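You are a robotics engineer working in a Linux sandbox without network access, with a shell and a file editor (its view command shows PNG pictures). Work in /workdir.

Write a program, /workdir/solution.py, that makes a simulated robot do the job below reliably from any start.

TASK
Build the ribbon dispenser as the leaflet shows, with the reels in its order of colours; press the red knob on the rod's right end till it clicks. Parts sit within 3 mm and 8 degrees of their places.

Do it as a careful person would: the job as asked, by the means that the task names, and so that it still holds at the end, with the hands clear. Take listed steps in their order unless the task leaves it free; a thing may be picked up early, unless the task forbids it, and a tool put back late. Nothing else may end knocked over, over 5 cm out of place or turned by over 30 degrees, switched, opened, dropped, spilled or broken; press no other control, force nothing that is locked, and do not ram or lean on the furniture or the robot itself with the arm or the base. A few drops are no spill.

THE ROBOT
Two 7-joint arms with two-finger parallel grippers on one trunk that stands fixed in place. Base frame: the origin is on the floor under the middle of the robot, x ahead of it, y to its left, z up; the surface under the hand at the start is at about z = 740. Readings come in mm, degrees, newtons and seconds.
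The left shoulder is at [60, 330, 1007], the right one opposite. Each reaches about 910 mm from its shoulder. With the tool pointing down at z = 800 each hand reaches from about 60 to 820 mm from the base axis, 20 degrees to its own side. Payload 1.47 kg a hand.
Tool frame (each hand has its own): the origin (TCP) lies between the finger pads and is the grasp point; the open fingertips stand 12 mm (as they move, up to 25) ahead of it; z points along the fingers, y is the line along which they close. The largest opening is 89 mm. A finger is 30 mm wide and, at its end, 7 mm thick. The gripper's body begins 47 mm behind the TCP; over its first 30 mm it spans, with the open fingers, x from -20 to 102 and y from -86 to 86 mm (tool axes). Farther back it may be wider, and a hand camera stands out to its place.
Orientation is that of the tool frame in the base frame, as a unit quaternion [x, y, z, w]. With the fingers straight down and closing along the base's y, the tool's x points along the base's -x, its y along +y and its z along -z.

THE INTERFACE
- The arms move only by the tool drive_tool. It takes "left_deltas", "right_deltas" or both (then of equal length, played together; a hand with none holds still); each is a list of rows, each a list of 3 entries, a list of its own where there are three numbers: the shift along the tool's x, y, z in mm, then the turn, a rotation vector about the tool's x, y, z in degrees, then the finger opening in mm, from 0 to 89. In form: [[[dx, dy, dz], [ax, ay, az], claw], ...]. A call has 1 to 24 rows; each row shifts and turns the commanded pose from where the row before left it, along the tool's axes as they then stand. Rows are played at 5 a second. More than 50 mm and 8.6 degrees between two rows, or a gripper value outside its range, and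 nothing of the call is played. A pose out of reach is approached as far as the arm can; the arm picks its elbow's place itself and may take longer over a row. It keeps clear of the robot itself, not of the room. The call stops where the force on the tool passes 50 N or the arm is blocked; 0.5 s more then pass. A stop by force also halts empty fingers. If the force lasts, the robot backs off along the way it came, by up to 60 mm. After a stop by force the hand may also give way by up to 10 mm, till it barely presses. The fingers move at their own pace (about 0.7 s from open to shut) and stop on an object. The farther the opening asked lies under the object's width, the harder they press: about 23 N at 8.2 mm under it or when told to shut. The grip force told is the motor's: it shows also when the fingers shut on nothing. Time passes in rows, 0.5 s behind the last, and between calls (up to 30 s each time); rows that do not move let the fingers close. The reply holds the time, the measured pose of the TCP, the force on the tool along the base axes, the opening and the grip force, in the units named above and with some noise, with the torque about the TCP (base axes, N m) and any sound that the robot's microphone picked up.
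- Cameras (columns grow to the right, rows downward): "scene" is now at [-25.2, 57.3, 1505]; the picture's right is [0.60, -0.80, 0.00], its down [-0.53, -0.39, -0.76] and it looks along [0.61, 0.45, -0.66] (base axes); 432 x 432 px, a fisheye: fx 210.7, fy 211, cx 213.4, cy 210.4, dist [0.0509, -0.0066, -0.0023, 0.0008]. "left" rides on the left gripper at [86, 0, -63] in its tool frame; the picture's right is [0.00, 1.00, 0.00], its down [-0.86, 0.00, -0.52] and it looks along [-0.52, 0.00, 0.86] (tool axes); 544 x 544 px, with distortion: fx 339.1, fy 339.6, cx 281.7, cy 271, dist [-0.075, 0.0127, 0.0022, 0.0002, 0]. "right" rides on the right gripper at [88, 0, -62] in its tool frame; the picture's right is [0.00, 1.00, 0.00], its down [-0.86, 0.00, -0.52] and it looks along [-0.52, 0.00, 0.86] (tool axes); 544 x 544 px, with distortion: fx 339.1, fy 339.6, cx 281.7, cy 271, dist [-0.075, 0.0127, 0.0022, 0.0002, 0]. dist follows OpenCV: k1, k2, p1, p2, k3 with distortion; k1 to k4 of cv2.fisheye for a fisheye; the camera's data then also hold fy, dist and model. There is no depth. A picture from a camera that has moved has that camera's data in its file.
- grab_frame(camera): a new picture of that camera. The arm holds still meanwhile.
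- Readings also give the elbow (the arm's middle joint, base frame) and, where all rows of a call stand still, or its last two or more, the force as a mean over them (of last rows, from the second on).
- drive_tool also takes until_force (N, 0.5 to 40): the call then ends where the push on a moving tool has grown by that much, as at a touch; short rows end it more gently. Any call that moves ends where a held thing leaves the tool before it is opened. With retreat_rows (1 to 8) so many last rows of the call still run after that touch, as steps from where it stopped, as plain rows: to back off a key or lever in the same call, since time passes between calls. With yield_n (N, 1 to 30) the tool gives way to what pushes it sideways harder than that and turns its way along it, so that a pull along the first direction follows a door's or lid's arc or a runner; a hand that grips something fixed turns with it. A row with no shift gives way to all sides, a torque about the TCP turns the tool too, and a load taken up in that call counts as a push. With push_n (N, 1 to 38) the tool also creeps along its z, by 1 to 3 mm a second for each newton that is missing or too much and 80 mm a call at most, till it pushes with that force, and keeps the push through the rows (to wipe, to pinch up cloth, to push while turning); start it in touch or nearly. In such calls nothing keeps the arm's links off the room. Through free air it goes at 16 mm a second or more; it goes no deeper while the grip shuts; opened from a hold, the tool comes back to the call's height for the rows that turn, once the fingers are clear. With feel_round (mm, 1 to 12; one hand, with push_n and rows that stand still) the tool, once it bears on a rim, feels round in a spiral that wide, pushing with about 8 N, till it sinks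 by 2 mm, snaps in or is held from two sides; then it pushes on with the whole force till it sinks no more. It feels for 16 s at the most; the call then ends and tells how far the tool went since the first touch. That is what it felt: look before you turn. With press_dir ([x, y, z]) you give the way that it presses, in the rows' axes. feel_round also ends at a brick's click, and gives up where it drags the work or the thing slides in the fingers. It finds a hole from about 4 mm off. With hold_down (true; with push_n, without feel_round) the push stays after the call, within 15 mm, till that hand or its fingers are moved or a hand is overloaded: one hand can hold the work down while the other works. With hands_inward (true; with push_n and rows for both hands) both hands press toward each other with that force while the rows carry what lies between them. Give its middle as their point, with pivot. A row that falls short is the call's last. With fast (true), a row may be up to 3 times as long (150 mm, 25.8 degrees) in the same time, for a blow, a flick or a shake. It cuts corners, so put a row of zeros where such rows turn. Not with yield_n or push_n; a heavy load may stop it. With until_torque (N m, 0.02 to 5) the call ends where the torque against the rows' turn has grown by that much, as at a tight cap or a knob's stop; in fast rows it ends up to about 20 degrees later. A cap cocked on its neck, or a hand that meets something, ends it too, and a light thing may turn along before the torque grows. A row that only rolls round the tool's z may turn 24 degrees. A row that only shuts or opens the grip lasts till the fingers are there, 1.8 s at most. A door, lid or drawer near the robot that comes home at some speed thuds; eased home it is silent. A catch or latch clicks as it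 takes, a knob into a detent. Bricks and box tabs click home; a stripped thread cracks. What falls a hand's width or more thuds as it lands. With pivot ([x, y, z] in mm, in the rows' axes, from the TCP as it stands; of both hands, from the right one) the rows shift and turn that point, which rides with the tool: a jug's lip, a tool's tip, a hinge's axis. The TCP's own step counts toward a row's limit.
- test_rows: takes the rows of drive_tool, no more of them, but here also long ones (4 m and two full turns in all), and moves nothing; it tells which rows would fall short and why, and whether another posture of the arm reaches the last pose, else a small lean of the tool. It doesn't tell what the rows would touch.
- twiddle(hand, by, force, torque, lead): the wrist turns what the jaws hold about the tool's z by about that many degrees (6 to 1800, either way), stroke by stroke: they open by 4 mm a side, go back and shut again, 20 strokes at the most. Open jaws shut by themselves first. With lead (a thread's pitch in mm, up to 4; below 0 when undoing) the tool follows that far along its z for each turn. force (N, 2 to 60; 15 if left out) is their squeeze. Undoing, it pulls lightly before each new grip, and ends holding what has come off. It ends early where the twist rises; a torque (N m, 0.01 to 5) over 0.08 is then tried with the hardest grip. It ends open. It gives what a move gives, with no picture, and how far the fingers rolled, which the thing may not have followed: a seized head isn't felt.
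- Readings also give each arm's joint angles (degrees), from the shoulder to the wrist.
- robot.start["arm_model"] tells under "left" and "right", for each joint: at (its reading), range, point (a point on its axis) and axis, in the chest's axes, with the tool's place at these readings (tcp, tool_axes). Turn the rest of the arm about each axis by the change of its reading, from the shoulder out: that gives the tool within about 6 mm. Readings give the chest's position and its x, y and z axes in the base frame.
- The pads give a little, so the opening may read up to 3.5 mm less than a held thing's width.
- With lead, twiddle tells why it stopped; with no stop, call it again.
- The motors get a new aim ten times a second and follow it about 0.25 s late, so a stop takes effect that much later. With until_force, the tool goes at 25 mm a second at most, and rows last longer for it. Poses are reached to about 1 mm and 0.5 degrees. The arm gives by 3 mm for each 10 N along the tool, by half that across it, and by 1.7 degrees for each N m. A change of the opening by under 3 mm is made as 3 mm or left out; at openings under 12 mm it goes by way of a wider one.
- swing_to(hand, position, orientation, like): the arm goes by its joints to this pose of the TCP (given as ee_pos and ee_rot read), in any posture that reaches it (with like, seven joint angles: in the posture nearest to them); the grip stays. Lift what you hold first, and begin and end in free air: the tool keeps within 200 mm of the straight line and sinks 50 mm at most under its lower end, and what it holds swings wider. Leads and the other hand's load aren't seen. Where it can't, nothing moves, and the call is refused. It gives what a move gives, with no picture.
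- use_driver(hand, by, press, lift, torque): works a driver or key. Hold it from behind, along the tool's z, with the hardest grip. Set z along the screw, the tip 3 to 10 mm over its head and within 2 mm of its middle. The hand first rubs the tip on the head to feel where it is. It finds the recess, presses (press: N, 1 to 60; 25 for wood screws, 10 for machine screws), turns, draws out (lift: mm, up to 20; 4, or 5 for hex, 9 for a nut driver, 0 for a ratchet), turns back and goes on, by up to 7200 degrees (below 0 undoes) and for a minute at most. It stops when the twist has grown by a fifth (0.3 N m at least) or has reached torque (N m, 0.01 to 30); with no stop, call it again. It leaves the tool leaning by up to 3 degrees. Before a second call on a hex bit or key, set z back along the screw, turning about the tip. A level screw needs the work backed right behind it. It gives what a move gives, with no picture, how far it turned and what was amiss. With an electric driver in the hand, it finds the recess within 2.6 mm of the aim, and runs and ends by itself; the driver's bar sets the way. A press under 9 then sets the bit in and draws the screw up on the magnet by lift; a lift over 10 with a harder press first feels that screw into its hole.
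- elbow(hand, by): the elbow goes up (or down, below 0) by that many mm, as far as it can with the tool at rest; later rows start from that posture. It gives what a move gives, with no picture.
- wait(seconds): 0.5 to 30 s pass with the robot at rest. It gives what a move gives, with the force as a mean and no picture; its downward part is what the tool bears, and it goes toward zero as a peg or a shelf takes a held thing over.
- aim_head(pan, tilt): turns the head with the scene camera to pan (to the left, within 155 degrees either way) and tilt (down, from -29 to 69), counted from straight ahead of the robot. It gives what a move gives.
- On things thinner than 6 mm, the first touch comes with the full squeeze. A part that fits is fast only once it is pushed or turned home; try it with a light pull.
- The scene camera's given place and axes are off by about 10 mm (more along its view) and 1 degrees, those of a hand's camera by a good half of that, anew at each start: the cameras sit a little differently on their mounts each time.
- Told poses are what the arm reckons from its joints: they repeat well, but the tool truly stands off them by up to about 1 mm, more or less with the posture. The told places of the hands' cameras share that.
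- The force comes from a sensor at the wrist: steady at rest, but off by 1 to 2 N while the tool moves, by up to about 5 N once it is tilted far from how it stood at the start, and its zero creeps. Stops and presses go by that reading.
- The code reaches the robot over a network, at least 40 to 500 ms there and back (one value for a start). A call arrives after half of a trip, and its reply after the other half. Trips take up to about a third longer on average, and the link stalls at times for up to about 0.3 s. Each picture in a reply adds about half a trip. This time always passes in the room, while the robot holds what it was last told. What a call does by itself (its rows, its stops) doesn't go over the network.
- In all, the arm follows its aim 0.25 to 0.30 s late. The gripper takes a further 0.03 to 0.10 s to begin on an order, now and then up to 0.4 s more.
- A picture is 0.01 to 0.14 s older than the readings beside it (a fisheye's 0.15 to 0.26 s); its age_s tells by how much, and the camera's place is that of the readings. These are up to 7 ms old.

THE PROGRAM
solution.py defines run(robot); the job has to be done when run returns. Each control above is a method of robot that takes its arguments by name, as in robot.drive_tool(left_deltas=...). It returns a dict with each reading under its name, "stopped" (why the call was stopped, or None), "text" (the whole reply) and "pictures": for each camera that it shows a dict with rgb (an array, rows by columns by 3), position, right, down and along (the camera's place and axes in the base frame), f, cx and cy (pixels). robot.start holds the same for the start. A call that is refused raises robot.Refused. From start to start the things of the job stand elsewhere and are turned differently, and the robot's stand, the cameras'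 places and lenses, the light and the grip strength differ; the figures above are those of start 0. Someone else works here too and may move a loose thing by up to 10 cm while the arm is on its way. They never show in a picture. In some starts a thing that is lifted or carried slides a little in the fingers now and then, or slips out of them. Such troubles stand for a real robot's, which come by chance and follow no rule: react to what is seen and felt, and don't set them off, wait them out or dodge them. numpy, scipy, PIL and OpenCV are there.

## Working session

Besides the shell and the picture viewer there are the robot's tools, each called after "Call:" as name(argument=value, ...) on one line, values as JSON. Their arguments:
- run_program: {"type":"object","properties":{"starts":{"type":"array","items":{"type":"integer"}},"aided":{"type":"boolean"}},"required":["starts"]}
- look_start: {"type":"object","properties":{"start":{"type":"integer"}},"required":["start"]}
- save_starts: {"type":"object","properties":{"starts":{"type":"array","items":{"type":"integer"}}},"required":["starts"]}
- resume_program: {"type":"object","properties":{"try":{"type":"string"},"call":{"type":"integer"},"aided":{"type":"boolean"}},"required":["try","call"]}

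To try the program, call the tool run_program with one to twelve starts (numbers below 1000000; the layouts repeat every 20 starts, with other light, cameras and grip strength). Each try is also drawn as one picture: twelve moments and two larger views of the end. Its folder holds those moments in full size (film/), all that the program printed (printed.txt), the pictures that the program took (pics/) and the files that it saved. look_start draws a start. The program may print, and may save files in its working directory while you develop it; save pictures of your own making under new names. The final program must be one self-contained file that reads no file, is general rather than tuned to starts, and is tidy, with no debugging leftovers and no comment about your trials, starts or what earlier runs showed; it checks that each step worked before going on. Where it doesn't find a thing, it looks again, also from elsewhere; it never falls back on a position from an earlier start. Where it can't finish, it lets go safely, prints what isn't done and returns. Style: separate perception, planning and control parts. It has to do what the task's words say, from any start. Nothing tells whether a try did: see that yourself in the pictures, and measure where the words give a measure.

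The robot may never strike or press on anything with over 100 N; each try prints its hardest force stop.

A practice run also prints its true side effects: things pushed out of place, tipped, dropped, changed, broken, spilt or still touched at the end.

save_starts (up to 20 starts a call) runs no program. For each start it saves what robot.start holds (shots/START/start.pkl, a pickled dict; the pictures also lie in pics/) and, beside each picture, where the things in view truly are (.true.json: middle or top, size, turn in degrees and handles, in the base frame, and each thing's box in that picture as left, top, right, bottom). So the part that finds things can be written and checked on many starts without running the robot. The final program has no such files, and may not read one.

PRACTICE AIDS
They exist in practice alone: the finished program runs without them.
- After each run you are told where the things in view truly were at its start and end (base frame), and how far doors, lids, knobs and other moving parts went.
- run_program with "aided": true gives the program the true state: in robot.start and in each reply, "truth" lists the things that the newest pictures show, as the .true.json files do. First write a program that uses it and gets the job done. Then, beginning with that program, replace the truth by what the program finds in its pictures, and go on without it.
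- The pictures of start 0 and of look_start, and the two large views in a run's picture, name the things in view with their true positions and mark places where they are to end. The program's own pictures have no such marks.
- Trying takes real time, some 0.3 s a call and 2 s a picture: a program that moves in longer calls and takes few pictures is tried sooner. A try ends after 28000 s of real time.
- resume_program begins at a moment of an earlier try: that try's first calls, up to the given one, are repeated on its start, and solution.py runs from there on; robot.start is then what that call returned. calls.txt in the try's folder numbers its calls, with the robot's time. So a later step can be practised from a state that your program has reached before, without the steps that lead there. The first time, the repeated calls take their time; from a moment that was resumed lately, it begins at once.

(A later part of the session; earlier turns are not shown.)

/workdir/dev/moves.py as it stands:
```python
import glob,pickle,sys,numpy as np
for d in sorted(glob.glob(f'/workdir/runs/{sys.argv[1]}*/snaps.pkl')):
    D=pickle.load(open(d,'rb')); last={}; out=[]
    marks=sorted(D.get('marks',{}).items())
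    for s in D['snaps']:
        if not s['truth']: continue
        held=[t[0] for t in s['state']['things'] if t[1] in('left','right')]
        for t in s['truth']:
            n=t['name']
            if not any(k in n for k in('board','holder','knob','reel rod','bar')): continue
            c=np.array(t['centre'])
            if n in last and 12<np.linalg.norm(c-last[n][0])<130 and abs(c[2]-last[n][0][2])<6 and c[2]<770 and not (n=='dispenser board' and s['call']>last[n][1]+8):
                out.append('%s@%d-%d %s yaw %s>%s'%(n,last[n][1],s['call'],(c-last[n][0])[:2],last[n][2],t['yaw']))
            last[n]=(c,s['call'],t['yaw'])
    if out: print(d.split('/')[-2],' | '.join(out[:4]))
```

Call:
run_program(starts=[88,89,90,91,92,93,94,95,96,97,98,99], aided=true)

```text
start 88: the program ran to its end; ended at 907 s after 465 calls; force stops 0; side effects: none; picture: runs/028_start88/film.png
truly, at the start (base frame, mm): dispenser board middle [539.0, -49.0, 750.0], turned -99.0 degrees; end cheek middle [440.0, -252.0, 771.0], turned -11.0 degrees; reel divider middle [406.0, -230.0, 771.0], turned -11.0 degrees; reel divider middle [480.0, -245.0, 771.0], turned -11.0 degrees; reel divider middle [518.0, -252.0, 771.0], turned -11.0 degrees; reel divider middle [592.0, -267.0, 771.0], turned -11.0 degrees; end cheek middle [552.0, -275.0, 771.0], turned -11.0 degrees; ribbon reel middle [529.0, 128.0, 778.0], turned -10.0 degrees; ribbon reel middle [369.0, 156.0, 778.0], turned 170.0 degrees; ribbon reel middle [582.0, 119.0, 778.0], turned 170.0 degrees; ribbon reel middle [476.0, 137.0, 778.0], turned 170.0 degrees; ribbon reel middle [423.0, 146.0, 778.0], turned 170.0 degrees; reel rod middle [372.0, -47.0, 764.0], turned 178.0 degrees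; guide bar middle [308.0, -48.0, 764.0], turned 178.0 degrees; rod knob middle [340.0, -49.0, 759.0], turned 178.0 degrees; reel holder middle [476.0, 137.0, 747.0], turned -10.0 degrees
truly, at the end (base frame, mm): dispenser board middle [538.0, -47.0, 750.0], turned -99.0 degrees; end cheek middle [521.0, -123.0, 771.0], turned -100.0 degrees; reel divider middle [557.0, -3.0, 771.0], turned 81.0 degrees; reel divider middle [551.0, -33.0, 771.0], turned 81.0 degrees; reel divider middle [546.0, -64.0, 771.0], turned 80.0 degrees; reel divider middle [541.0, -95.0, 771.0], turned 80.0 degrees; end cheek middle [547.0, 30.0, 771.0], turned -100.0 degrees; ribbon reel middle [559.0, 12.0, 784.0], turned 171.0 degrees; ribbon reel middle [554.0, -19.0, 784.0], turned 171.0 degrees; ribbon reel middle [549.0, -50.0, 784.0], turned -9.0 degrees; ribbon reel middle [544.0, -80.0, 784.0], turned 171.0 degrees; ribbon reel middle [538.0, -111.0, 784.0], turned -9.0 degrees; reel rod middle [549.0, -46.0, 784.0], turned 170.0 degrees; guide bar middle [507.0, -40.0, 767.0], turned -10.0 degrees; rod knob middle [533.0, -139.0, 783.0], turned 167.0 degrees; teal mailer middle [397.0, 455.0, 741.0], turned -90.0 degrees
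truly, parts that move: teal mailer back wall turns from 90 (shut) to 0 (open) degrees: -0 at the start, -0 to -0 on the way, -0 at the end; teal mailer right wall top turns from 90 (shut) to 0 (open) degrees: -0 at the start, -0 to -0 on the way, -0 at the end; teal mailer right inner wall turns from 90 (shut) to 0 (open) degrees: -0 at the start, -0 to -0 on the way, -0 at the end; teal mailer right lid wing turns from 90 (shut) to 0 (open) degrees: 0 at the start, 0 to 0 on the way, 0 at the end
[465 907] end real 2365 cpu 160

start 89: the program ran to its end; ended at 845 s after 487 calls; force stops 0; side effects: none; picture: runs/028_start89/film.png
truly, at the start (base frame, mm): dispenser board middle [479.0, 35.0, 750.0], turned 161.0 degrees; end cheek middle [414.0, -195.0, 771.0], turned -5.0 degrees; reel divider middle [377.0, -177.0, 771.0], turned -5.0 degrees; reel divider middle [453.0, -184.0, 771.0], turned -5.0 degrees; reel divider middle [491.0, -187.0, 771.0], turned -5.0 degrees; reel divider middle [567.0, -194.0, 771.0], turned -5.0 degrees; end cheek middle [527.0, -205.0, 771.0], turned -5.0 degrees; ribbon reel middle [455.0, 178.0, 778.0], turned -14.0 degrees; ribbon reel middle [297.0, 217.0, 778.0], turned 166.0 degrees; ribbon reel middle [507.0, 164.0, 778.0], turned 166.0 degrees; ribbon reel middle [402.0, 191.0, 778.0], turned 166.0 degrees; ribbon reel middle [350.0, 204.0, 778.0], turned 166.0 degrees; reel rod middle [328.0, -25.0, 764.0], turned -168.0 degrees; guide bar middle [266.0, -41.0, 764.0], turned -168.0 degrees; rod knob middle [297.0, -34.0, 759.0], turned -168.0 degrees; reel holder middle [402.0, 191.0, 747.0], turned -14.0 degrees
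truly, at the end (base frame, mm): dispenser board middle [479.0, 13.0, 750.0], turned -90.0 degrees; end cheek middle [475.0, -64.0, 771.0], turned -90.0 degrees; reel divider middle [491.0, 60.0, 771.0], turned 90.0 degrees; reel divider middle [491.0, 29.0, 771.0], turned -90.0 degrees; reel divider middle [491.0, -2.0, 771.0], turned 90.0 degrees; reel divider middle [490.0, -33.0, 771.0], turned 90.0 degrees; end cheek middle [476.0, 91.0, 771.0], turned -91.0 degrees; ribbon reel middle [490.0, 75.0, 784.0], turned 180.0 degrees; ribbon reel middle [490.0, 43.0, 784.0], turned 180.0 degrees; ribbon reel middle [490.0, 13.0, 784.0], turned -35.0 degrees; ribbon reel middle [490.0, -17.0, 784.0], turned -180.0 degrees; ribbon reel middle [490.0, -49.0, 784.0], turned 180.0 degrees; reel rod middle [490.0, 16.0, 783.0], turned 180.0 degrees; guide bar middle [448.0, 14.0, 767.0], turned -1.0 degrees; rod knob middle [490.0, -78.0, 783.0], turned 180.0 degrees; bobbin middle [302.0, -470.0, 759.0], turned 90.0 degrees
truly, parts that move: teal mailer right inner wall turns from 90 (shut) to 0 (open) degrees: -0 at the start, -0 to -0 on the way, -0 at the end; teal mailer right back ear turns from 90 (shut) to 0 (open) degrees: 0 at the start, 0 to 0 on the way, 0 at the end; teal mailer right lid wing turns from 90 (shut) to 0 (open) degrees: 0 at the start, 0 to 0 on the way, 0 at the end
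[487 845] end real 2232 cpu 163

start 90: the program ran to its end; ended at 710 s after 444 calls; force stops 0; side effects: none; picture: runs/028_start90/film.png
truly, at the start (base frame, mm): dispenser board middle [652.0, 121.0, 750.0], turned -95.0 degrees; end cheek middle [577.0, -79.0, 771.0], turned -14.0 degrees; reel divider middle [544.0, -55.0, 771.0], turned -14.0 degrees; reel divider middle [618.0, -74.0, 771.0], turned -14.0 degrees; reel divider middle [655.0, -83.0, 771.0], turned -14.0 degrees; reel divider middle [728.0, -101.0, 771.0], turned -14.0 degrees; end cheek middle [688.0, -107.0, 771.0], turned -14.0 degrees; ribbon reel middle [607.0, 354.0, 778.0], turned 3.0 degrees; ribbon reel middle [445.0, 345.0, 778.0], turned -177.0 degrees; ribbon reel middle [661.0, 357.0, 778.0], turned -177.0 degrees; ribbon reel middle [553.0, 351.0, 778.0], turned -177.0 degrees; ribbon reel middle [499.0, 348.0, 778.0], turned -177.0 degrees; reel rod middle [481.0, 157.0, 764.0], turned -180.0 degrees; guide bar middle [417.0, 154.0, 764.0], turned -180.0 degrees; rod knob middle [449.0, 154.0, 759.0], turned -180.0 degrees; upright holder middle [636.0, -78.0, 747.0], turned -14.0 degrees
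truly, at the end (base frame, mm): dispenser board middle [590.0, 102.0, 750.0], turned -66.0 degrees; end cheek middle [618.0, 29.0, 771.0], turned -66.0 degrees; end cheek middle [555.0, 171.0, 771.0], turned -66.0 degrees; ribbon reel middle [607.0, 354.0, 778.0], turned 3.0 degrees; ribbon reel middle [445.0, 345.0, 778.0], turned -177.0 degrees; ribbon reel middle [661.0, 357.0, 778.0], turned -177.0 degrees; ribbon reel middle [553.0, 351.0, 778.0], turned -177.0 degrees; ribbon reel middle [499.0, 348.0, 778.0], turned -177.0 degrees; reel rod middle [481.0, 157.0, 764.0], turned -180.0 degrees; guide bar middle [417.0, 154.0, 764.0], turned -180.0 degrees; thimble middle [442.0, -440.0, 751.0], turned 90.0 degrees; bobbin middle [452.0, -320.0, 759.0], turned 90.0 degrees; teal mailer right inner wall middle [497.0, 488.0, 741.0], turned to -0.0 degrees (shut 90.0, open 0.0); teal mailer right front ear middle [424.0, 560.0, 741.0], turned to -0.0 degrees (shut 90.0, open 0.0); teal mailer right wall top middle [497.0, 518.0, 741.0], turned to -0.0 degrees (shut 90.0, open 0.0); teal mailer right outer wall middle [497.0, 549.0, 741.0], turned to -0.0 degrees (shut 90.0, open 0.0)
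truly, parts that move: teal mailer right inner wall turns from 90 (shut) to 0 (open) degrees: -0 at the start, -0 to -0 on the way, -0 at the end; teal mailer right front ear turns from 90 (shut) to 0 (open) degrees: -0 at the start, -0 to -0 on the way, -0 at the end; teal mailer right wall top turns from 90 (shut) to 0 (open) degrees: -0 at the start, -0 to -0 on the way, -0 at the end; teal mailer right outer wall turns from 90 (shut) to 0 (open) degrees: -0 at the start, -0 to -0 on the way, -0 at the end
Stopped: the reel is not to be seen. Not done: 5 x reel, 1 x rod, 1 x knob, 1 x bar, the knob's click.
[444 710] end real 1995 cpu 152

start 91: the program ran to its end; ended at 948 s after 488 calls; force stops 0; side effects: none; picture: runs/028_start91/film.png
truly, at the start (base frame, mm): dispenser board middle [588.0, -108.0, 750.0], turned 28.0 degrees; end cheek middle [482.0, -301.0, 771.0], turned 7.0 degrees; reel divider middle [442.0, -291.0, 771.0], turned 7.0 degrees; reel divider middle [518.0, -282.0, 771.0], turned 7.0 degrees; reel divider middle [555.0, -277.0, 771.0], turned 7.0 degrees; reel divider middle [631.0, -267.0, 771.0], turned 7.0 degrees; end cheek middle [595.0, -287.0, 771.0], turned 7.0 degrees; ribbon reel middle [595.0, 146.0, 778.0], turned -7.0 degrees; ribbon reel middle [435.0, 166.0, 778.0], turned 173.0 degrees; ribbon reel middle [649.0, 139.0, 778.0], turned 173.0 degrees; ribbon reel middle [542.0, 152.0, 778.0], turned 173.0 degrees; ribbon reel middle [488.0, 159.0, 778.0], turned 173.0 degrees; reel rod middle [443.0, -49.0, 764.0], turned -175.0 degrees; guide bar middle [380.0, -57.0, 764.0], turned -175.0 degrees; rod knob middle [411.0, -54.0, 759.0], turned -175.0 degrees; upright holder middle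 [536.0, -279.0, 747.0], turned 7.0 degrees
truly, at the end (base frame, mm): dispenser board middle [545.0, -67.0, 750.0], turned -90.0 degrees; end cheek middle [541.0, -144.0, 771.0], turned -90.0 degrees; reel divider middle [556.0, -20.0, 771.0], turned -90.0 degrees; reel divider middle [556.0, -51.0, 771.0], turned -90.0 degrees; reel divider middle [556.0, -82.0, 771.0], turned -90.0 degrees; reel divider middle [556.0, -113.0, 771.0], turned -90.0 degrees; end cheek middle [541.0, 11.0, 771.0], turned -90.0 degrees; ribbon reel middle [556.0, -6.0, 784.0], turned 180.0 degrees; ribbon reel middle [556.0, -36.0, 784.0], turned 180.0 degrees; ribbon reel middle [556.0, -67.0, 784.0], turned 0.0 degrees; ribbon reel middle [555.0, -99.0, 784.0], turned 179.0 degrees; ribbon reel middle [555.0, -130.0, 784.0], turned 0.0 degrees; reel rod middle [555.0, -65.0, 783.0], turned 180.0 degrees; guide bar middle [514.0, -67.0, 767.0], turned 0.0 degrees; rod knob middle [555.0, -158.0, 783.0], turned 180.0 degrees; teal mailer front wall middle [373.0, 455.0, 741.0], turned to 0.0 degrees (shut 90.0, open 0.0)
truly, parts that move: teal mailer right inner wall turns from 90 (shut) to 0 (open) degrees: -0 at the start, -0 to -0 on the way, -0 at the end; teal mailer right wall top turns from 90 (shut) to 0 (open) degrees: -0 at the start, -0 to -0 on the way, -0 at the end; teal mailer front wall turns from 90 (shut) to 0 (open) degrees: 0 at the start, 0 to 0 on the way, 0 at the end
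[488 948] end real 2539 cpu 175

start 92: the program ran to its end; ended at 851 s after 459 calls; force stops 0; side effects: none; picture: runs/028_start92/film.png
truly, at the start (base frame, mm): dispenser board middle [543.0, 75.0, 750.0], turned -79.0 degrees; end cheek middle [452.0, -154.0, 771.0], turned 22.0 degrees; reel divider middle [411.0, -155.0, 771.0], turned 22.0 degrees; reel divider middle [482.0, -126.0, 771.0], turned 22.0 degrees; reel divider middle [517.0, -112.0, 771.0], turned 22.0 degrees; reel divider middle [588.0, -84.0, 771.0], turned 22.0 degrees; end cheek middle [558.0, -112.0, 771.0], turned 22.0 degrees; ribbon reel middle [529.0, 277.0, 778.0], turned -5.0 degrees; ribbon reel middle [368.0, 291.0, 778.0], turned 175.0 degrees; ribbon reel middle [583.0, 272.0, 778.0], turned 175.0 degrees; ribbon reel middle [475.0, 282.0, 778.0], turned 175.0 degrees; ribbon reel middle [422.0, 286.0, 778.0], turned 175.0 degrees; reel rod middle [420.0, 105.0, 764.0], turned 175.0 degrees; guide bar middle [356.0, 108.0, 764.0], turned 175.0 degrees; rod knob middle [388.0, 105.0, 759.0], turned 175.0 degrees; sewing tray middle [532.0, -260.0, 754.0], turned 0.0 degrees
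truly, at the end (base frame, mm): dispenser board middle [543.0, 76.0, 750.0], turned -79.0 degrees; end cheek middle [554.0, -1.0, 771.0], turned -79.0 degrees; reel divider middle [546.0, 123.0, 771.0], turned -79.0 degrees; reel divider middle [552.0, 93.0, 771.0], turned -79.0 degrees; reel divider middle [557.0, 62.0, 771.0], turned -79.0 degrees; reel divider middle [563.0, 32.0, 771.0], turned -79.0 degrees; end cheek middle [525.0, 151.0, 771.0], turned -79.0 degrees; ribbon reel middle [543.0, 138.0, 784.0], turned -169.0 degrees; ribbon reel middle [549.0, 108.0, 784.0], turned -169.0 degrees; ribbon reel middle [554.0, 77.0, 784.0], turned -169.0 degrees; ribbon reel middle [560.0, 48.0, 784.0], turned -169.0 degrees; ribbon reel middle [566.0, 17.0, 784.0], turned -169.0 degrees; reel rod middle [553.0, 80.0, 784.0], turned -169.0 degrees; guide bar middle [513.0, 69.0, 767.0], turned 11.0 degrees; rod knob middle [571.0, -12.0, 784.0], turned 11.0 degrees; bobbin middle [402.0, -370.0, 759.0], turned 90.0 degrees
[459 851] end real 2268 cpu 167

start 93: the program ran to its end; ended at 885 s after 490 calls; force stops 0; side effects: none; picture: runs/028_start93/film.png
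truly, at the start (base frame, mm): dispenser board middle [503.0, 47.0, 750.0], turned -88.0 degrees; end cheek middle [380.0, -161.0, 771.0], turned -7.0 degrees; reel divider middle [344.0, -141.0, 771.0], turned -7.0 degrees; reel divider middle [420.0, -150.0, 771.0], turned -7.0 degrees; reel divider middle [457.0, -155.0, 771.0], turned -7.0 degrees; reel divider middle [533.0, -164.0, 771.0], turned -7.0 degrees; end cheek middle [493.0, -175.0, 771.0], turned -7.0 degrees; ribbon reel middle [448.0, 234.0, 778.0], turned 7.0 degrees; ribbon reel middle [287.0, 215.0, 778.0], turned -173.0 degrees; ribbon reel middle [502.0, 240.0, 778.0], turned -173.0 degrees; ribbon reel middle [395.0, 228.0, 778.0], turned -173.0 degrees; ribbon reel middle [341.0, 221.0, 778.0], turned -173.0 degrees; reel rod middle [325.0, 13.0, 764.0], turned -165.0 degrees; guide bar middle [264.0, -7.0, 764.0], turned -165.0 degrees; rod knob middle [295.0, 2.0, 759.0], turned -165.0 degrees; upright holder middle [438.0, -153.0, 747.0], turned -7.0 degrees
truly, at the end (base frame, mm): dispenser board middle [504.0, 40.0, 750.0], turned -89.0 degrees; end cheek middle [501.0, -37.0, 771.0], turned -89.0 degrees; reel divider middle [514.0, 86.0, 771.0], turned 91.0 degrees; reel divider middle [515.0, 56.0, 771.0], turned 91.0 degrees; reel divider middle [516.0, 25.0, 771.0], turned 91.0 degrees; reel divider middle [516.0, -6.0, 771.0], turned 91.0 degrees; end cheek middle [498.0, 118.0, 771.0], turned -89.0 degrees; ribbon reel middle [514.0, 101.0, 784.0], turned -179.0 degrees; ribbon reel middle [514.0, 70.0, 784.0], turned -179.0 degrees; ribbon reel middle [515.0, 39.0, 784.0], turned 1.0 degrees; ribbon reel middle [515.0, 10.0, 784.0], turned 1.0 degrees; ribbon reel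 middle [516.0, -20.0, 784.0], turned -179.0 degrees; reel rod middle [515.0, 43.0, 784.0], turned -179.0 degrees; guide bar middle [472.0, 40.0, 767.0], turned 1.0 degrees; rod knob middle [517.0, -50.0, 784.0], turned 180.0 degrees; bobbin middle [302.0, -420.0, 759.0], turned 90.0 degrees
truly, parts that move: teal mailer right inner wall turns from 90 (shut) to 0 (open) degrees: -0 at the start, -0 to -0 on the way, -0 at the end; teal mailer right lid wing turns from 90 (shut) to 0 (open) degrees: 0 at the start, 0 to 0 on the way, 0 at the end; teal mailer right back ear turns from 90 (shut) to 0 (open) degrees: 0 at the start, 0 to 0 on the way, 0 at the end
[490 885] end real 2450 cpu 157

start 94: the program ran to its end; ended at 926 s after 483 calls; force stops 0; side effects: none; picture: runs/028_start94/film.png
truly, at the start (base frame, mm): dispenser board middle [496.0, -43.0, 750.0], turned 178.0 degrees; end cheek middle [313.0, -229.0, 771.0], turned -2.0 degrees; reel divider middle [275.0, -213.0, 771.0], turned -2.0 degrees; reel divider middle [351.0, -215.0, 771.0], turned -2.0 degrees; reel divider middle [389.0, -217.0, 771.0], turned -2.0 degrees; reel divider middle [465.0, -219.0, 771.0], turned -2.0 degrees; end cheek middle [427.0, -233.0, 771.0], turned -2.0 degrees; ribbon reel middle [465.0, 170.0, 778.0], turned 2.0 degrees; ribbon reel middle [303.0, 163.0, 778.0], turned -178.0 degrees; ribbon reel middle [519.0, 172.0, 778.0], turned -178.0 degrees; ribbon reel middle [411.0, 167.0, 778.0], turned -178.0 degrees; ribbon reel middle [357.0, 165.0, 778.0], turned -178.0 degrees; reel rod middle [333.0, -4.0, 764.0], turned -159.0 degrees; guide bar middle [274.0, -30.0, 764.0], turned -159.0 degrees; rod knob middle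 [304.0, -19.0, 759.0], turned -159.0 degrees; sewing tray middle [432.0, -360.0, 754.0], turned 0.0 degrees
truly, at the end (base frame, mm): dispenser board middle [496.0, -44.0, 750.0], turned -90.0 degrees; end cheek middle [493.0, -122.0, 771.0], turned -89.0 degrees; reel divider middle [507.0, 2.0, 771.0], turned 90.0 degrees; reel divider middle [507.0, -29.0, 771.0], turned 90.0 degrees; reel divider middle [508.0, -60.0, 771.0], turned 90.0 degrees; reel divider middle [508.0, -91.0, 771.0], turned 90.0 degrees; end cheek middle [491.0, 33.0, 771.0], turned -89.0 degrees; ribbon reel middle [507.0, 16.0, 784.0], turned -180.0 degrees; ribbon reel middle [507.0, -13.0, 784.0], turned 0.0 degrees; ribbon reel middle [507.0, -44.0, 784.0], turned 166.0 degrees; ribbon reel middle [507.0, -76.0, 784.0], turned 0.0 degrees; ribbon reel middle [507.0, -107.0, 784.0], turned -180.0 degrees; reel rod middle [507.0, -41.0, 783.0], turned -179.0 degrees; guide bar middle [465.0, -45.0, 767.0], turned 1.0 degrees; rod knob middle [508.0, -135.0, 783.0], turned 3.0 degrees; bobbin middle [302.0, -470.0, 759.0], turned 90.0 degrees
truly, parts that move: teal mailer lid turns from 90 (shut) to 0 (open) degrees: -0 at the start, -0 to -0 on the way, -0 at the end; teal mailer right inner wall turns from 90 (shut) to 0 (open) degrees: -0 at the start, -0 to -0 on the way, -0 at the end; teal mailer right back ear turns from 90 (shut) to 0 (open) degrees: 0 at the start, 0 to 0 on the way, 0 at the end; teal mailer right lid wing turns from 90 (shut) to 0 (open) degrees: 0 at the start, 0 to 0 on the way, 0 at the end
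[483 926] end real 2385 cpu 168

start 95: the program ran to its end; ended at 1166 s after 580 calls; force stops 0; side effects: none; picture: runs/028_start95/film.png
truly, at the start (base frame, mm): dispenser board middle [623.0, 115.0, 750.0], turned -79.0 degrees; end cheek middle [523.0, -106.0, 771.0], turned 8.0 degrees; reel divider middle [484.0, -96.0, 771.0], turned 8.0 degrees; reel divider middle [559.0, -86.0, 771.0], turned 8.0 degrees; reel divider middle [597.0, -80.0, 771.0], turned 8.0 degrees; reel divider middle [672.0, -70.0, 771.0], turned 8.0 degrees; end cheek middle [636.0, -90.0, 771.0], turned 8.0 degrees; ribbon reel middle [639.0, 296.0, 778.0], turned 3.0 degrees; ribbon reel middle [477.0, 286.0, 778.0], turned -177.0 degrees; ribbon reel middle [693.0, 299.0, 778.0], turned -177.0 degrees; ribbon reel middle [585.0, 293.0, 778.0], turned -177.0 degrees; ribbon reel middle [531.0, 290.0, 778.0], turned -177.0 degrees; reel rod middle [515.0, 94.0, 764.0], turned 171.0 degrees; guide bar middle [451.0, 102.0, 764.0], turned 170.0 degrees; rod knob middle [483.0, 97.0, 759.0], turned 171.0 degrees; sewing tray middle [582.0, -260.0, 754.0], turned 0.0 degrees
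truly, at the end (base frame, mm): dispenser board middle [625.0, 76.0, 750.0], turned -74.0 degrees; end cheek middle [643.0, 0.0, 771.0], turned -74.0 degrees; reel divider middle [623.0, 124.0, 771.0], turned -74.0 degrees; reel divider middle [631.0, 94.0, 771.0], turned -74.0 degrees; reel divider middle [640.0, 64.0, 771.0], turned -74.0 degrees; reel divider middle [648.0, 34.0, 771.0], turned -74.0 degrees; end cheek middle [600.0, 149.0, 771.0], turned -74.0 degrees; ribbon reel middle [619.0, 137.0, 784.0], turned -164.0 degrees; ribbon reel middle [627.0, 108.0, 784.0], turned -164.0 degrees; ribbon reel middle [635.0, 79.0, 784.0], turned -175.0 degrees; ribbon reel middle [644.0, 49.0, 784.0], turned 16.0 degrees; ribbon reel middle [652.0, 19.0, 784.0], turned 16.0 degrees; reel rod middle [634.0, 81.0, 783.0], turned -164.0 degrees; guide bar middle [595.0, 67.0, 767.0], turned 16.0 degrees; rod knob middle [660.0, -9.0, 783.0], turned 21.0 degrees; bobbin middle [452.0, -370.0, 759.0], turned 90.0 degrees
truly, parts that move: teal mailer right inner wall turns from 90 (shut) to 0 (open) degrees: -0 at the start, -0 to -0 on the way, -0 at the end
[580 1166] end real 2982 cpu 223

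start 96: the program ran to its end; ended at 864 s after 492 calls; force stops 0; side effects: none; picture: runs/028_start96/film.png
truly, at the start (base frame, mm): dispenser board middle [473.0, 139.0, 750.0], turned -76.0 degrees; end cheek middle [362.0, -103.0, 771.0], turned -2.0 degrees; reel divider middle [324.0, -87.0, 771.0], turned -2.0 degrees; reel divider middle [400.0, -89.0, 771.0], turned -2.0 degrees; reel divider middle [438.0, -91.0, 771.0], turned -2.0 degrees; reel divider middle [514.0, -94.0, 771.0], turned -2.0 degrees; end cheek middle [475.0, -107.0, 771.0], turned -2.0 degrees; ribbon reel middle [495.0, 295.0, 778.0], turned -1.0 degrees; ribbon reel middle [334.0, 299.0, 778.0], turned 179.0 degrees; ribbon reel middle [549.0, 294.0, 778.0], turned 179.0 degrees; ribbon reel middle [441.0, 297.0, 778.0], turned 179.0 degrees; ribbon reel middle [387.0, 298.0, 778.0], turned 179.0 degrees; reel rod middle [343.0, 112.0, 764.0], turned 171.0 degrees; guide bar middle [279.0, 119.0, 764.0], turned 171.0 degrees; rod knob middle [311.0, 114.0, 759.0], turned 171.0 degrees; reel holder middle [441.0, 297.0, 747.0], turned -1.0 degrees
truly, at the end (base frame, mm): dispenser board middle [474.0, 139.0, 750.0], turned -75.0 degrees; end cheek middle [490.0, 62.0, 771.0], turned -75.0 degrees; reel divider middle [473.0, 186.0, 771.0], turned 105.0 degrees; reel divider middle [480.0, 156.0, 771.0], turned 105.0 degrees; reel divider middle [488.0, 126.0, 771.0], turned 104.0 degrees; reel divider middle [496.0, 96.0, 771.0], turned 105.0 degrees; end cheek middle [450.0, 213.0, 771.0], turned -76.0 degrees; ribbon reel middle [469.0, 200.0, 784.0], turned -165.0 degrees; ribbon reel middle [477.0, 170.0, 784.0], turned 15.0 degrees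; ribbon reel middle [485.0, 141.0, 784.0], turned 19.0 degrees; ribbon reel middle [492.0, 111.0, 784.0], turned 15.0 degrees; ribbon reel middle [500.0, 81.0, 784.0], turned -165.0 degrees; reel rod middle [483.0, 144.0, 784.0], turned -165.0 degrees; guide bar middle [443.0, 131.0, 767.0], turned 15.0 degrees; rod knob middle [507.0, 53.0, 784.0], turned -165.0 degrees; bobbin middle [302.0, -370.0, 759.0], turned 90.0 degrees
truly, parts that move: teal mailer right lid wing turns from 90 (shut) to 0 (open) degrees: 0 at the start, 0 to 0 on the way, 0 at the end; teal mailer right inner wall turns from 90 (shut) to 0 (open) degrees: -0 at the start, -0 to -0 on the way, -0 at the end; teal mailer right wall top turns from 90 (shut) to 0 (open) degrees: -0 at the start, -0 to -0 on the way, -0 at the end
[492 864] end real 2318 cpu 169

start 97: the program ran to its end; ended at 978 s after 488 calls; force stops 0; side effects: none; picture: runs/028_start97/film.png
truly, at the start (base frame, mm): dispenser board middle [639.0, 86.0, 750.0], turned -80.0 degrees; end cheek middle [465.0, -148.0, 771.0], turned -21.0 degrees; reel divider middle [435.0, -120.0, 771.0], turned -21.0 degrees; reel divider middle [506.0, -148.0, 771.0], turned -21.0 degrees; reel divider middle [541.0, -162.0, 771.0], turned -21.0 degrees; reel divider middle [612.0, -190.0, 771.0], turned -21.0 degrees; end cheek middle [571.0, -190.0, 771.0], turned -21.0 degrees; ribbon reel middle [636.0, 259.0, 778.0], turned 5.0 degrees; ribbon reel middle [475.0, 246.0, 778.0], turned -175.0 degrees; ribbon reel middle [690.0, 263.0, 778.0], turned -175.0 degrees; ribbon reel middle [582.0, 254.0, 778.0], turned -175.0 degrees; ribbon reel middle [528.0, 250.0, 778.0], turned -175.0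 degrees; reel rod middle [478.0, 79.0, 764.0], turned 151.0 degrees; guide bar middle [421.0, 107.0, 764.0], turned 151.0 degrees; rod knob middle [449.0, 92.0, 759.0], turned 151.0 degrees; upright holder middle [524.0, -155.0, 747.0], turned -21.0 degrees
truly, at the end (base frame, mm): dispenser board middle [610.0, 27.0, 750.0], turned -90.0 degrees; end cheek middle [607.0, -51.0, 771.0], turned -90.0 degrees; reel divider middle [621.0, 73.0, 771.0], turned -90.0 degrees; reel divider middle [621.0, 42.0, 771.0], turned 90.0 degrees; reel divider middle [622.0, 11.0, 771.0], turned 90.0 degrees; reel divider middle [622.0, -20.0, 771.0], turned 90.0 degrees; end cheek middle [606.0, 104.0, 771.0], turned -90.0 degrees; ribbon reel middle [621.0, 87.0, 784.0], turned -180.0 degrees; ribbon reel middle [621.0, 57.0, 784.0], turned -180.0 degrees; ribbon reel middle [621.0, 26.0, 784.0], turned 1.0 degrees; ribbon reel middle [621.0, -4.0, 784.0], turned -180.0 degrees; ribbon reel middle [622.0, -36.0, 784.0], turned -180.0 degrees; reel rod middle [622.0, 30.0, 783.0], turned -180.0 degrees; guide bar middle [579.0, 27.0, 767.0], turned 0.0 degrees; rod knob middle [622.0, -64.0, 783.0], turned 178.0 degrees; bobbin middle [452.0, -420.0, 759.0], turned 90.0 degrees
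[488 977] end real 2602 cpu 165

start 98: the program ran to its end; ended at 1272 s after 617 calls; force stops 0; side effects: none; picture: runs/028_start98/film.png
truly, at the start (base frame, mm): dispenser board middle [528.0, 0.0, 750.0], turned -88.0 degrees; end cheek middle [427.0, -196.0, 771.0], turned 9.0 degrees; reel divider middle [388.0, -186.0, 771.0], turned 9.0 degrees; reel divider middle [463.0, -175.0, 771.0], turned 9.0 degrees; reel divider middle [500.0, -169.0, 771.0], turned 9.0 degrees; reel divider middle [575.0, -158.0, 771.0], turned 9.0 degrees; end cheek middle [540.0, -178.0, 771.0], turned 9.0 degrees; ribbon reel middle [612.0, 232.0, 778.0], turned 3.0 degrees; ribbon reel middle [450.0, 223.0, 778.0], turned -177.0 degrees; ribbon reel middle [666.0, 235.0, 778.0], turned -177.0 degrees; ribbon reel middle [558.0, 229.0, 778.0], turned -177.0 degrees; ribbon reel middle [504.0, 226.0, 778.0], turned -177.0 degrees; reel rod middle [442.0, 39.0, 764.0], turned -174.0 degrees; guide bar middle [378.0, 30.0, 764.0], turned -174.0 degrees; rod knob middle [410.0, 33.0, 759.0], turned -174.0 degrees; reel holder middle [558.0, 229.0, 747.0], turned 3.0 degrees
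truly, at the end (base frame, mm): dispenser board middle [530.0, 0.0, 750.0], turned -88.0 degrees; end cheek middle [529.0, -77.0, 771.0], turned -88.0 degrees; reel divider middle [539.0, 47.0, 771.0], turned -88.0 degrees; reel divider middle [540.0, 16.0, 771.0], turned -88.0 degrees; reel divider middle [542.0, -15.0, 771.0], turned -88.0 degrees; reel divider middle [543.0, -46.0, 771.0], turned -88.0 degrees; end cheek middle [523.0, 77.0, 771.0], turned -88.0 degrees; ribbon reel middle [538.0, 61.0, 784.0], turned -178.0 degrees; ribbon reel middle [539.0, 32.0, 784.0], turned -178.0 degrees; ribbon reel middle [541.0, -1.0, 784.0], turned 14.0 degrees; ribbon reel middle [542.0, -31.0, 784.0], turned 2.0 degrees; ribbon reel middle [543.0, -62.0, 784.0], turned -178.0 degrees; reel rod middle [540.0, 3.0, 784.0], turned -178.0 degrees; guide bar middle [498.0, -2.0, 767.0], turned 2.0 degrees; rod knob middle [544.0, -91.0, 784.0], turned -178.0 degrees; bobbin middle [352.0, -420.0, 759.0], turned 90.0 degrees
truly, parts that move: teal mailer right inner wall turns from 90 (shut) to 0 (open) degrees: -0 at the start, -0 to -0 on the way, -0 at the end; teal mailer right wall top turns from 90 (shut) to 0 (open) degrees: -0 at the start, -0 to -0 on the way, -0 at the end
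[617 1271] end real 3085 cpu 254

start 99: the program ran to its end; ended at 985 s after 531 calls; force stops 0; side effects: none; picture: runs/028_start99/film.png
truly, at the start (base frame, mm): dispenser board middle [581.0, 134.0, 750.0], turned -179.0 degrees; end cheek middle [441.0, -108.0, 771.0], turned 14.0 degrees; reel divider middle [400.0, -102.0, 771.0], turned 14.0 degrees; reel divider middle [474.0, -84.0, 771.0], turned 14.0 degrees; reel divider middle [511.0, -75.0, 771.0], turned 14.0 degrees; reel divider middle [585.0, -57.0, 771.0], turned 14.0 degrees; end cheek middle [551.0, -81.0, 771.0], turned 14.0 degrees; ribbon reel middle [538.0, 367.0, 778.0], turned 29.0 degrees; ribbon reel middle [397.0, 289.0, 778.0], turned -151.0 degrees; ribbon reel middle [586.0, 394.0, 778.0], turned -151.0 degrees; ribbon reel middle [491.0, 341.0, 778.0], turned -151.0 degrees; ribbon reel middle [444.0, 315.0, 778.0], turned -151.0 degrees; reel rod middle [432.0, 116.0, 764.0], turned -168.0 degrees; guide bar middle [370.0, 100.0, 764.0], turned -168.0 degrees; rod knob middle [401.0, 106.0, 759.0], turned -168.0 degrees; upright holder middle [492.0, -80.0, 747.0], turned 14.0 degrees
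truly, at the end (base frame, mm): dispenser board middle [537.0, 94.0, 750.0], turned -90.0 degrees; end cheek middle [532.0, 16.0, 771.0], turned -91.0 degrees; reel divider middle [548.0, 141.0, 771.0], turned -90.0 degrees; reel divider middle [548.0, 110.0, 771.0], turned -90.0 degrees; reel divider middle [548.0, 79.0, 771.0], turned -90.0 degrees; reel divider middle [548.0, 47.0, 771.0], turned -90.0 degrees; end cheek middle [533.0, 172.0, 771.0], turned -91.0 degrees; ribbon reel middle [548.0, 155.0, 784.0], turned 180.0 degrees; ribbon reel middle [548.0, 125.0, 784.0], turned 180.0 degrees; ribbon reel middle [548.0, 93.0, 784.0], turned 0.0 degrees; ribbon reel middle [548.0, 62.0, 784.0], turned 179.0 degrees; ribbon reel middle [547.0, 33.0, 784.0], turned 180.0 degrees; reel rod middle [548.0, 96.0, 783.0], turned 180.0 degrees; guide bar middle [506.0, 96.0, 767.0], turned -1.0 degrees; rod knob middle [547.0, 3.0, 783.0], turned 3.0 degrees; thimble middle [392.0, -440.0, 751.0], turned 90.0 degrees
truly, parts that move: teal mailer right inner wall turns from 90 (shut) to 0 (open) degrees: -0 at the start, -0 to -0 on the way, -0 at the end; teal mailer right wall top turns from 90 (shut) to 0 (open) degrees: -0 at the start, -0 to -0 on the way, -0 at the end
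[531 985] end real 2555 cpu 201
```

```bash
cd /workdir; for r in runs/028_*; do echo "## $r"; grep -E "DROP|SLIP|seek|SWING|== (hand_on|search|drag|recover)|STOP [^ds]|sees.*False|gauge.*False|follow.*False" $r/log.txt | sed -E 's/ x \[.*agree/ agree/; s/ real.*//; s/ slack.*//; s/  +/ /g' | cut -c1-140 | head -24; done; python3 dev/moves.py 028
```

```text
## runs/028_start88
## runs/028_start89
## runs/028_start90
[224 429] sees [224] reel False [-0.01 0.04 0.18 -0. -0.16 -0. ] agree 0.90
[228 436] sees [228] reel False [ 0.22 0.05 0.22 -0. -0.18 0.04] agree 0.90
[228 436] == recover reel
[266 454] seek [232, 235, 252, 266] reel red False [661.1 357. 778.3] agree 0.84 truth [661. 357. 778.]
[297 520] seek [232, 235, 252, 266, 269, 273, 276, 279, 282, 285, 288, 291, 294, 297] reel red False [661. 357.1 778.1] agree 0.83 truth [66
[336 555] seek [302, 305, 322, 336] reel red False [661.4 356.8 778.5] agree 0.83 truth [661. 357. 778.]
[374 591] seek [340, 343, 360, 374] reel red False [661.2 356.7 778.5] agree 0.81 truth [661. 357. 778.]
[404 651] seek [340, 343, 360, 374, 377, 380, 383, 386, 389, 392, 395, 398, 401, 404] reel red False [661. 357. 778.] agree 0.82 truth [661.
[442 684] seek [408, 411, 428, 442] reel red False [661.3 356.9 778.4] agree 0.85 truth [661. 357. 778.]
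## runs/028_start91
## runs/028_start92
## runs/028_start93
## runs/028_start94
## runs/028_start95
[502 1000] == recover bar
[523 1044] seek [512, 515, 520, 523] bar None True [415.7 -32.9 746.1] agree 0.56 truth [416. -33. 747.]
## runs/028_start96
## runs/028_start97
## runs/028_start98
[171 294] SLIPPED right [ 506. -146. 873.] stopped in row 5 (right hand): the held thing left the tool; the commanded pose is now the measur
[171 294] == recover divider
[188 326] seek [178, 181, 185, 188] divider None True [ 476.5 -236.4 748.1] agree 0.69 truth [ 477. -237. 749.]
[188 326] == drag divider
[193 360] r 15 {'push_n': 4} p [ 507.3 -261.9 770. ] e [ 0.6 0.2 -11. -0.1 -0.1 -0. ] F [-2.1 -0.4 4.5] w 0.0 STOP the pose is out of reach
[194 361] == recover divider
[209 390] seek [198, 201, 206, 209] divider None True [ 480. -239.5 742.6] agree 0.71 truth [ 480. -239. 743.]
[209 390] == drag divider
[215 427] == recover divider
[231 460] seek [220, 223, 228, 231] divider None True [ 514.1 -248.8 741.8] agree 0.81 truth [ 514. -249. 743.]
[256 532] == hand_on divider
## runs/028_start99
[296 530] SLIPPED left [574. 312. 875.] stopped in row 9 (left hand): the held thing left the tool; the commanded pose is now the measured o
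[296 530] == recover reel
[314 562] seek [302, 305, 309, 314] reel yellow True [635.9 173.2 768.6] agree 0.49 truth [637. 174. 768.]
```

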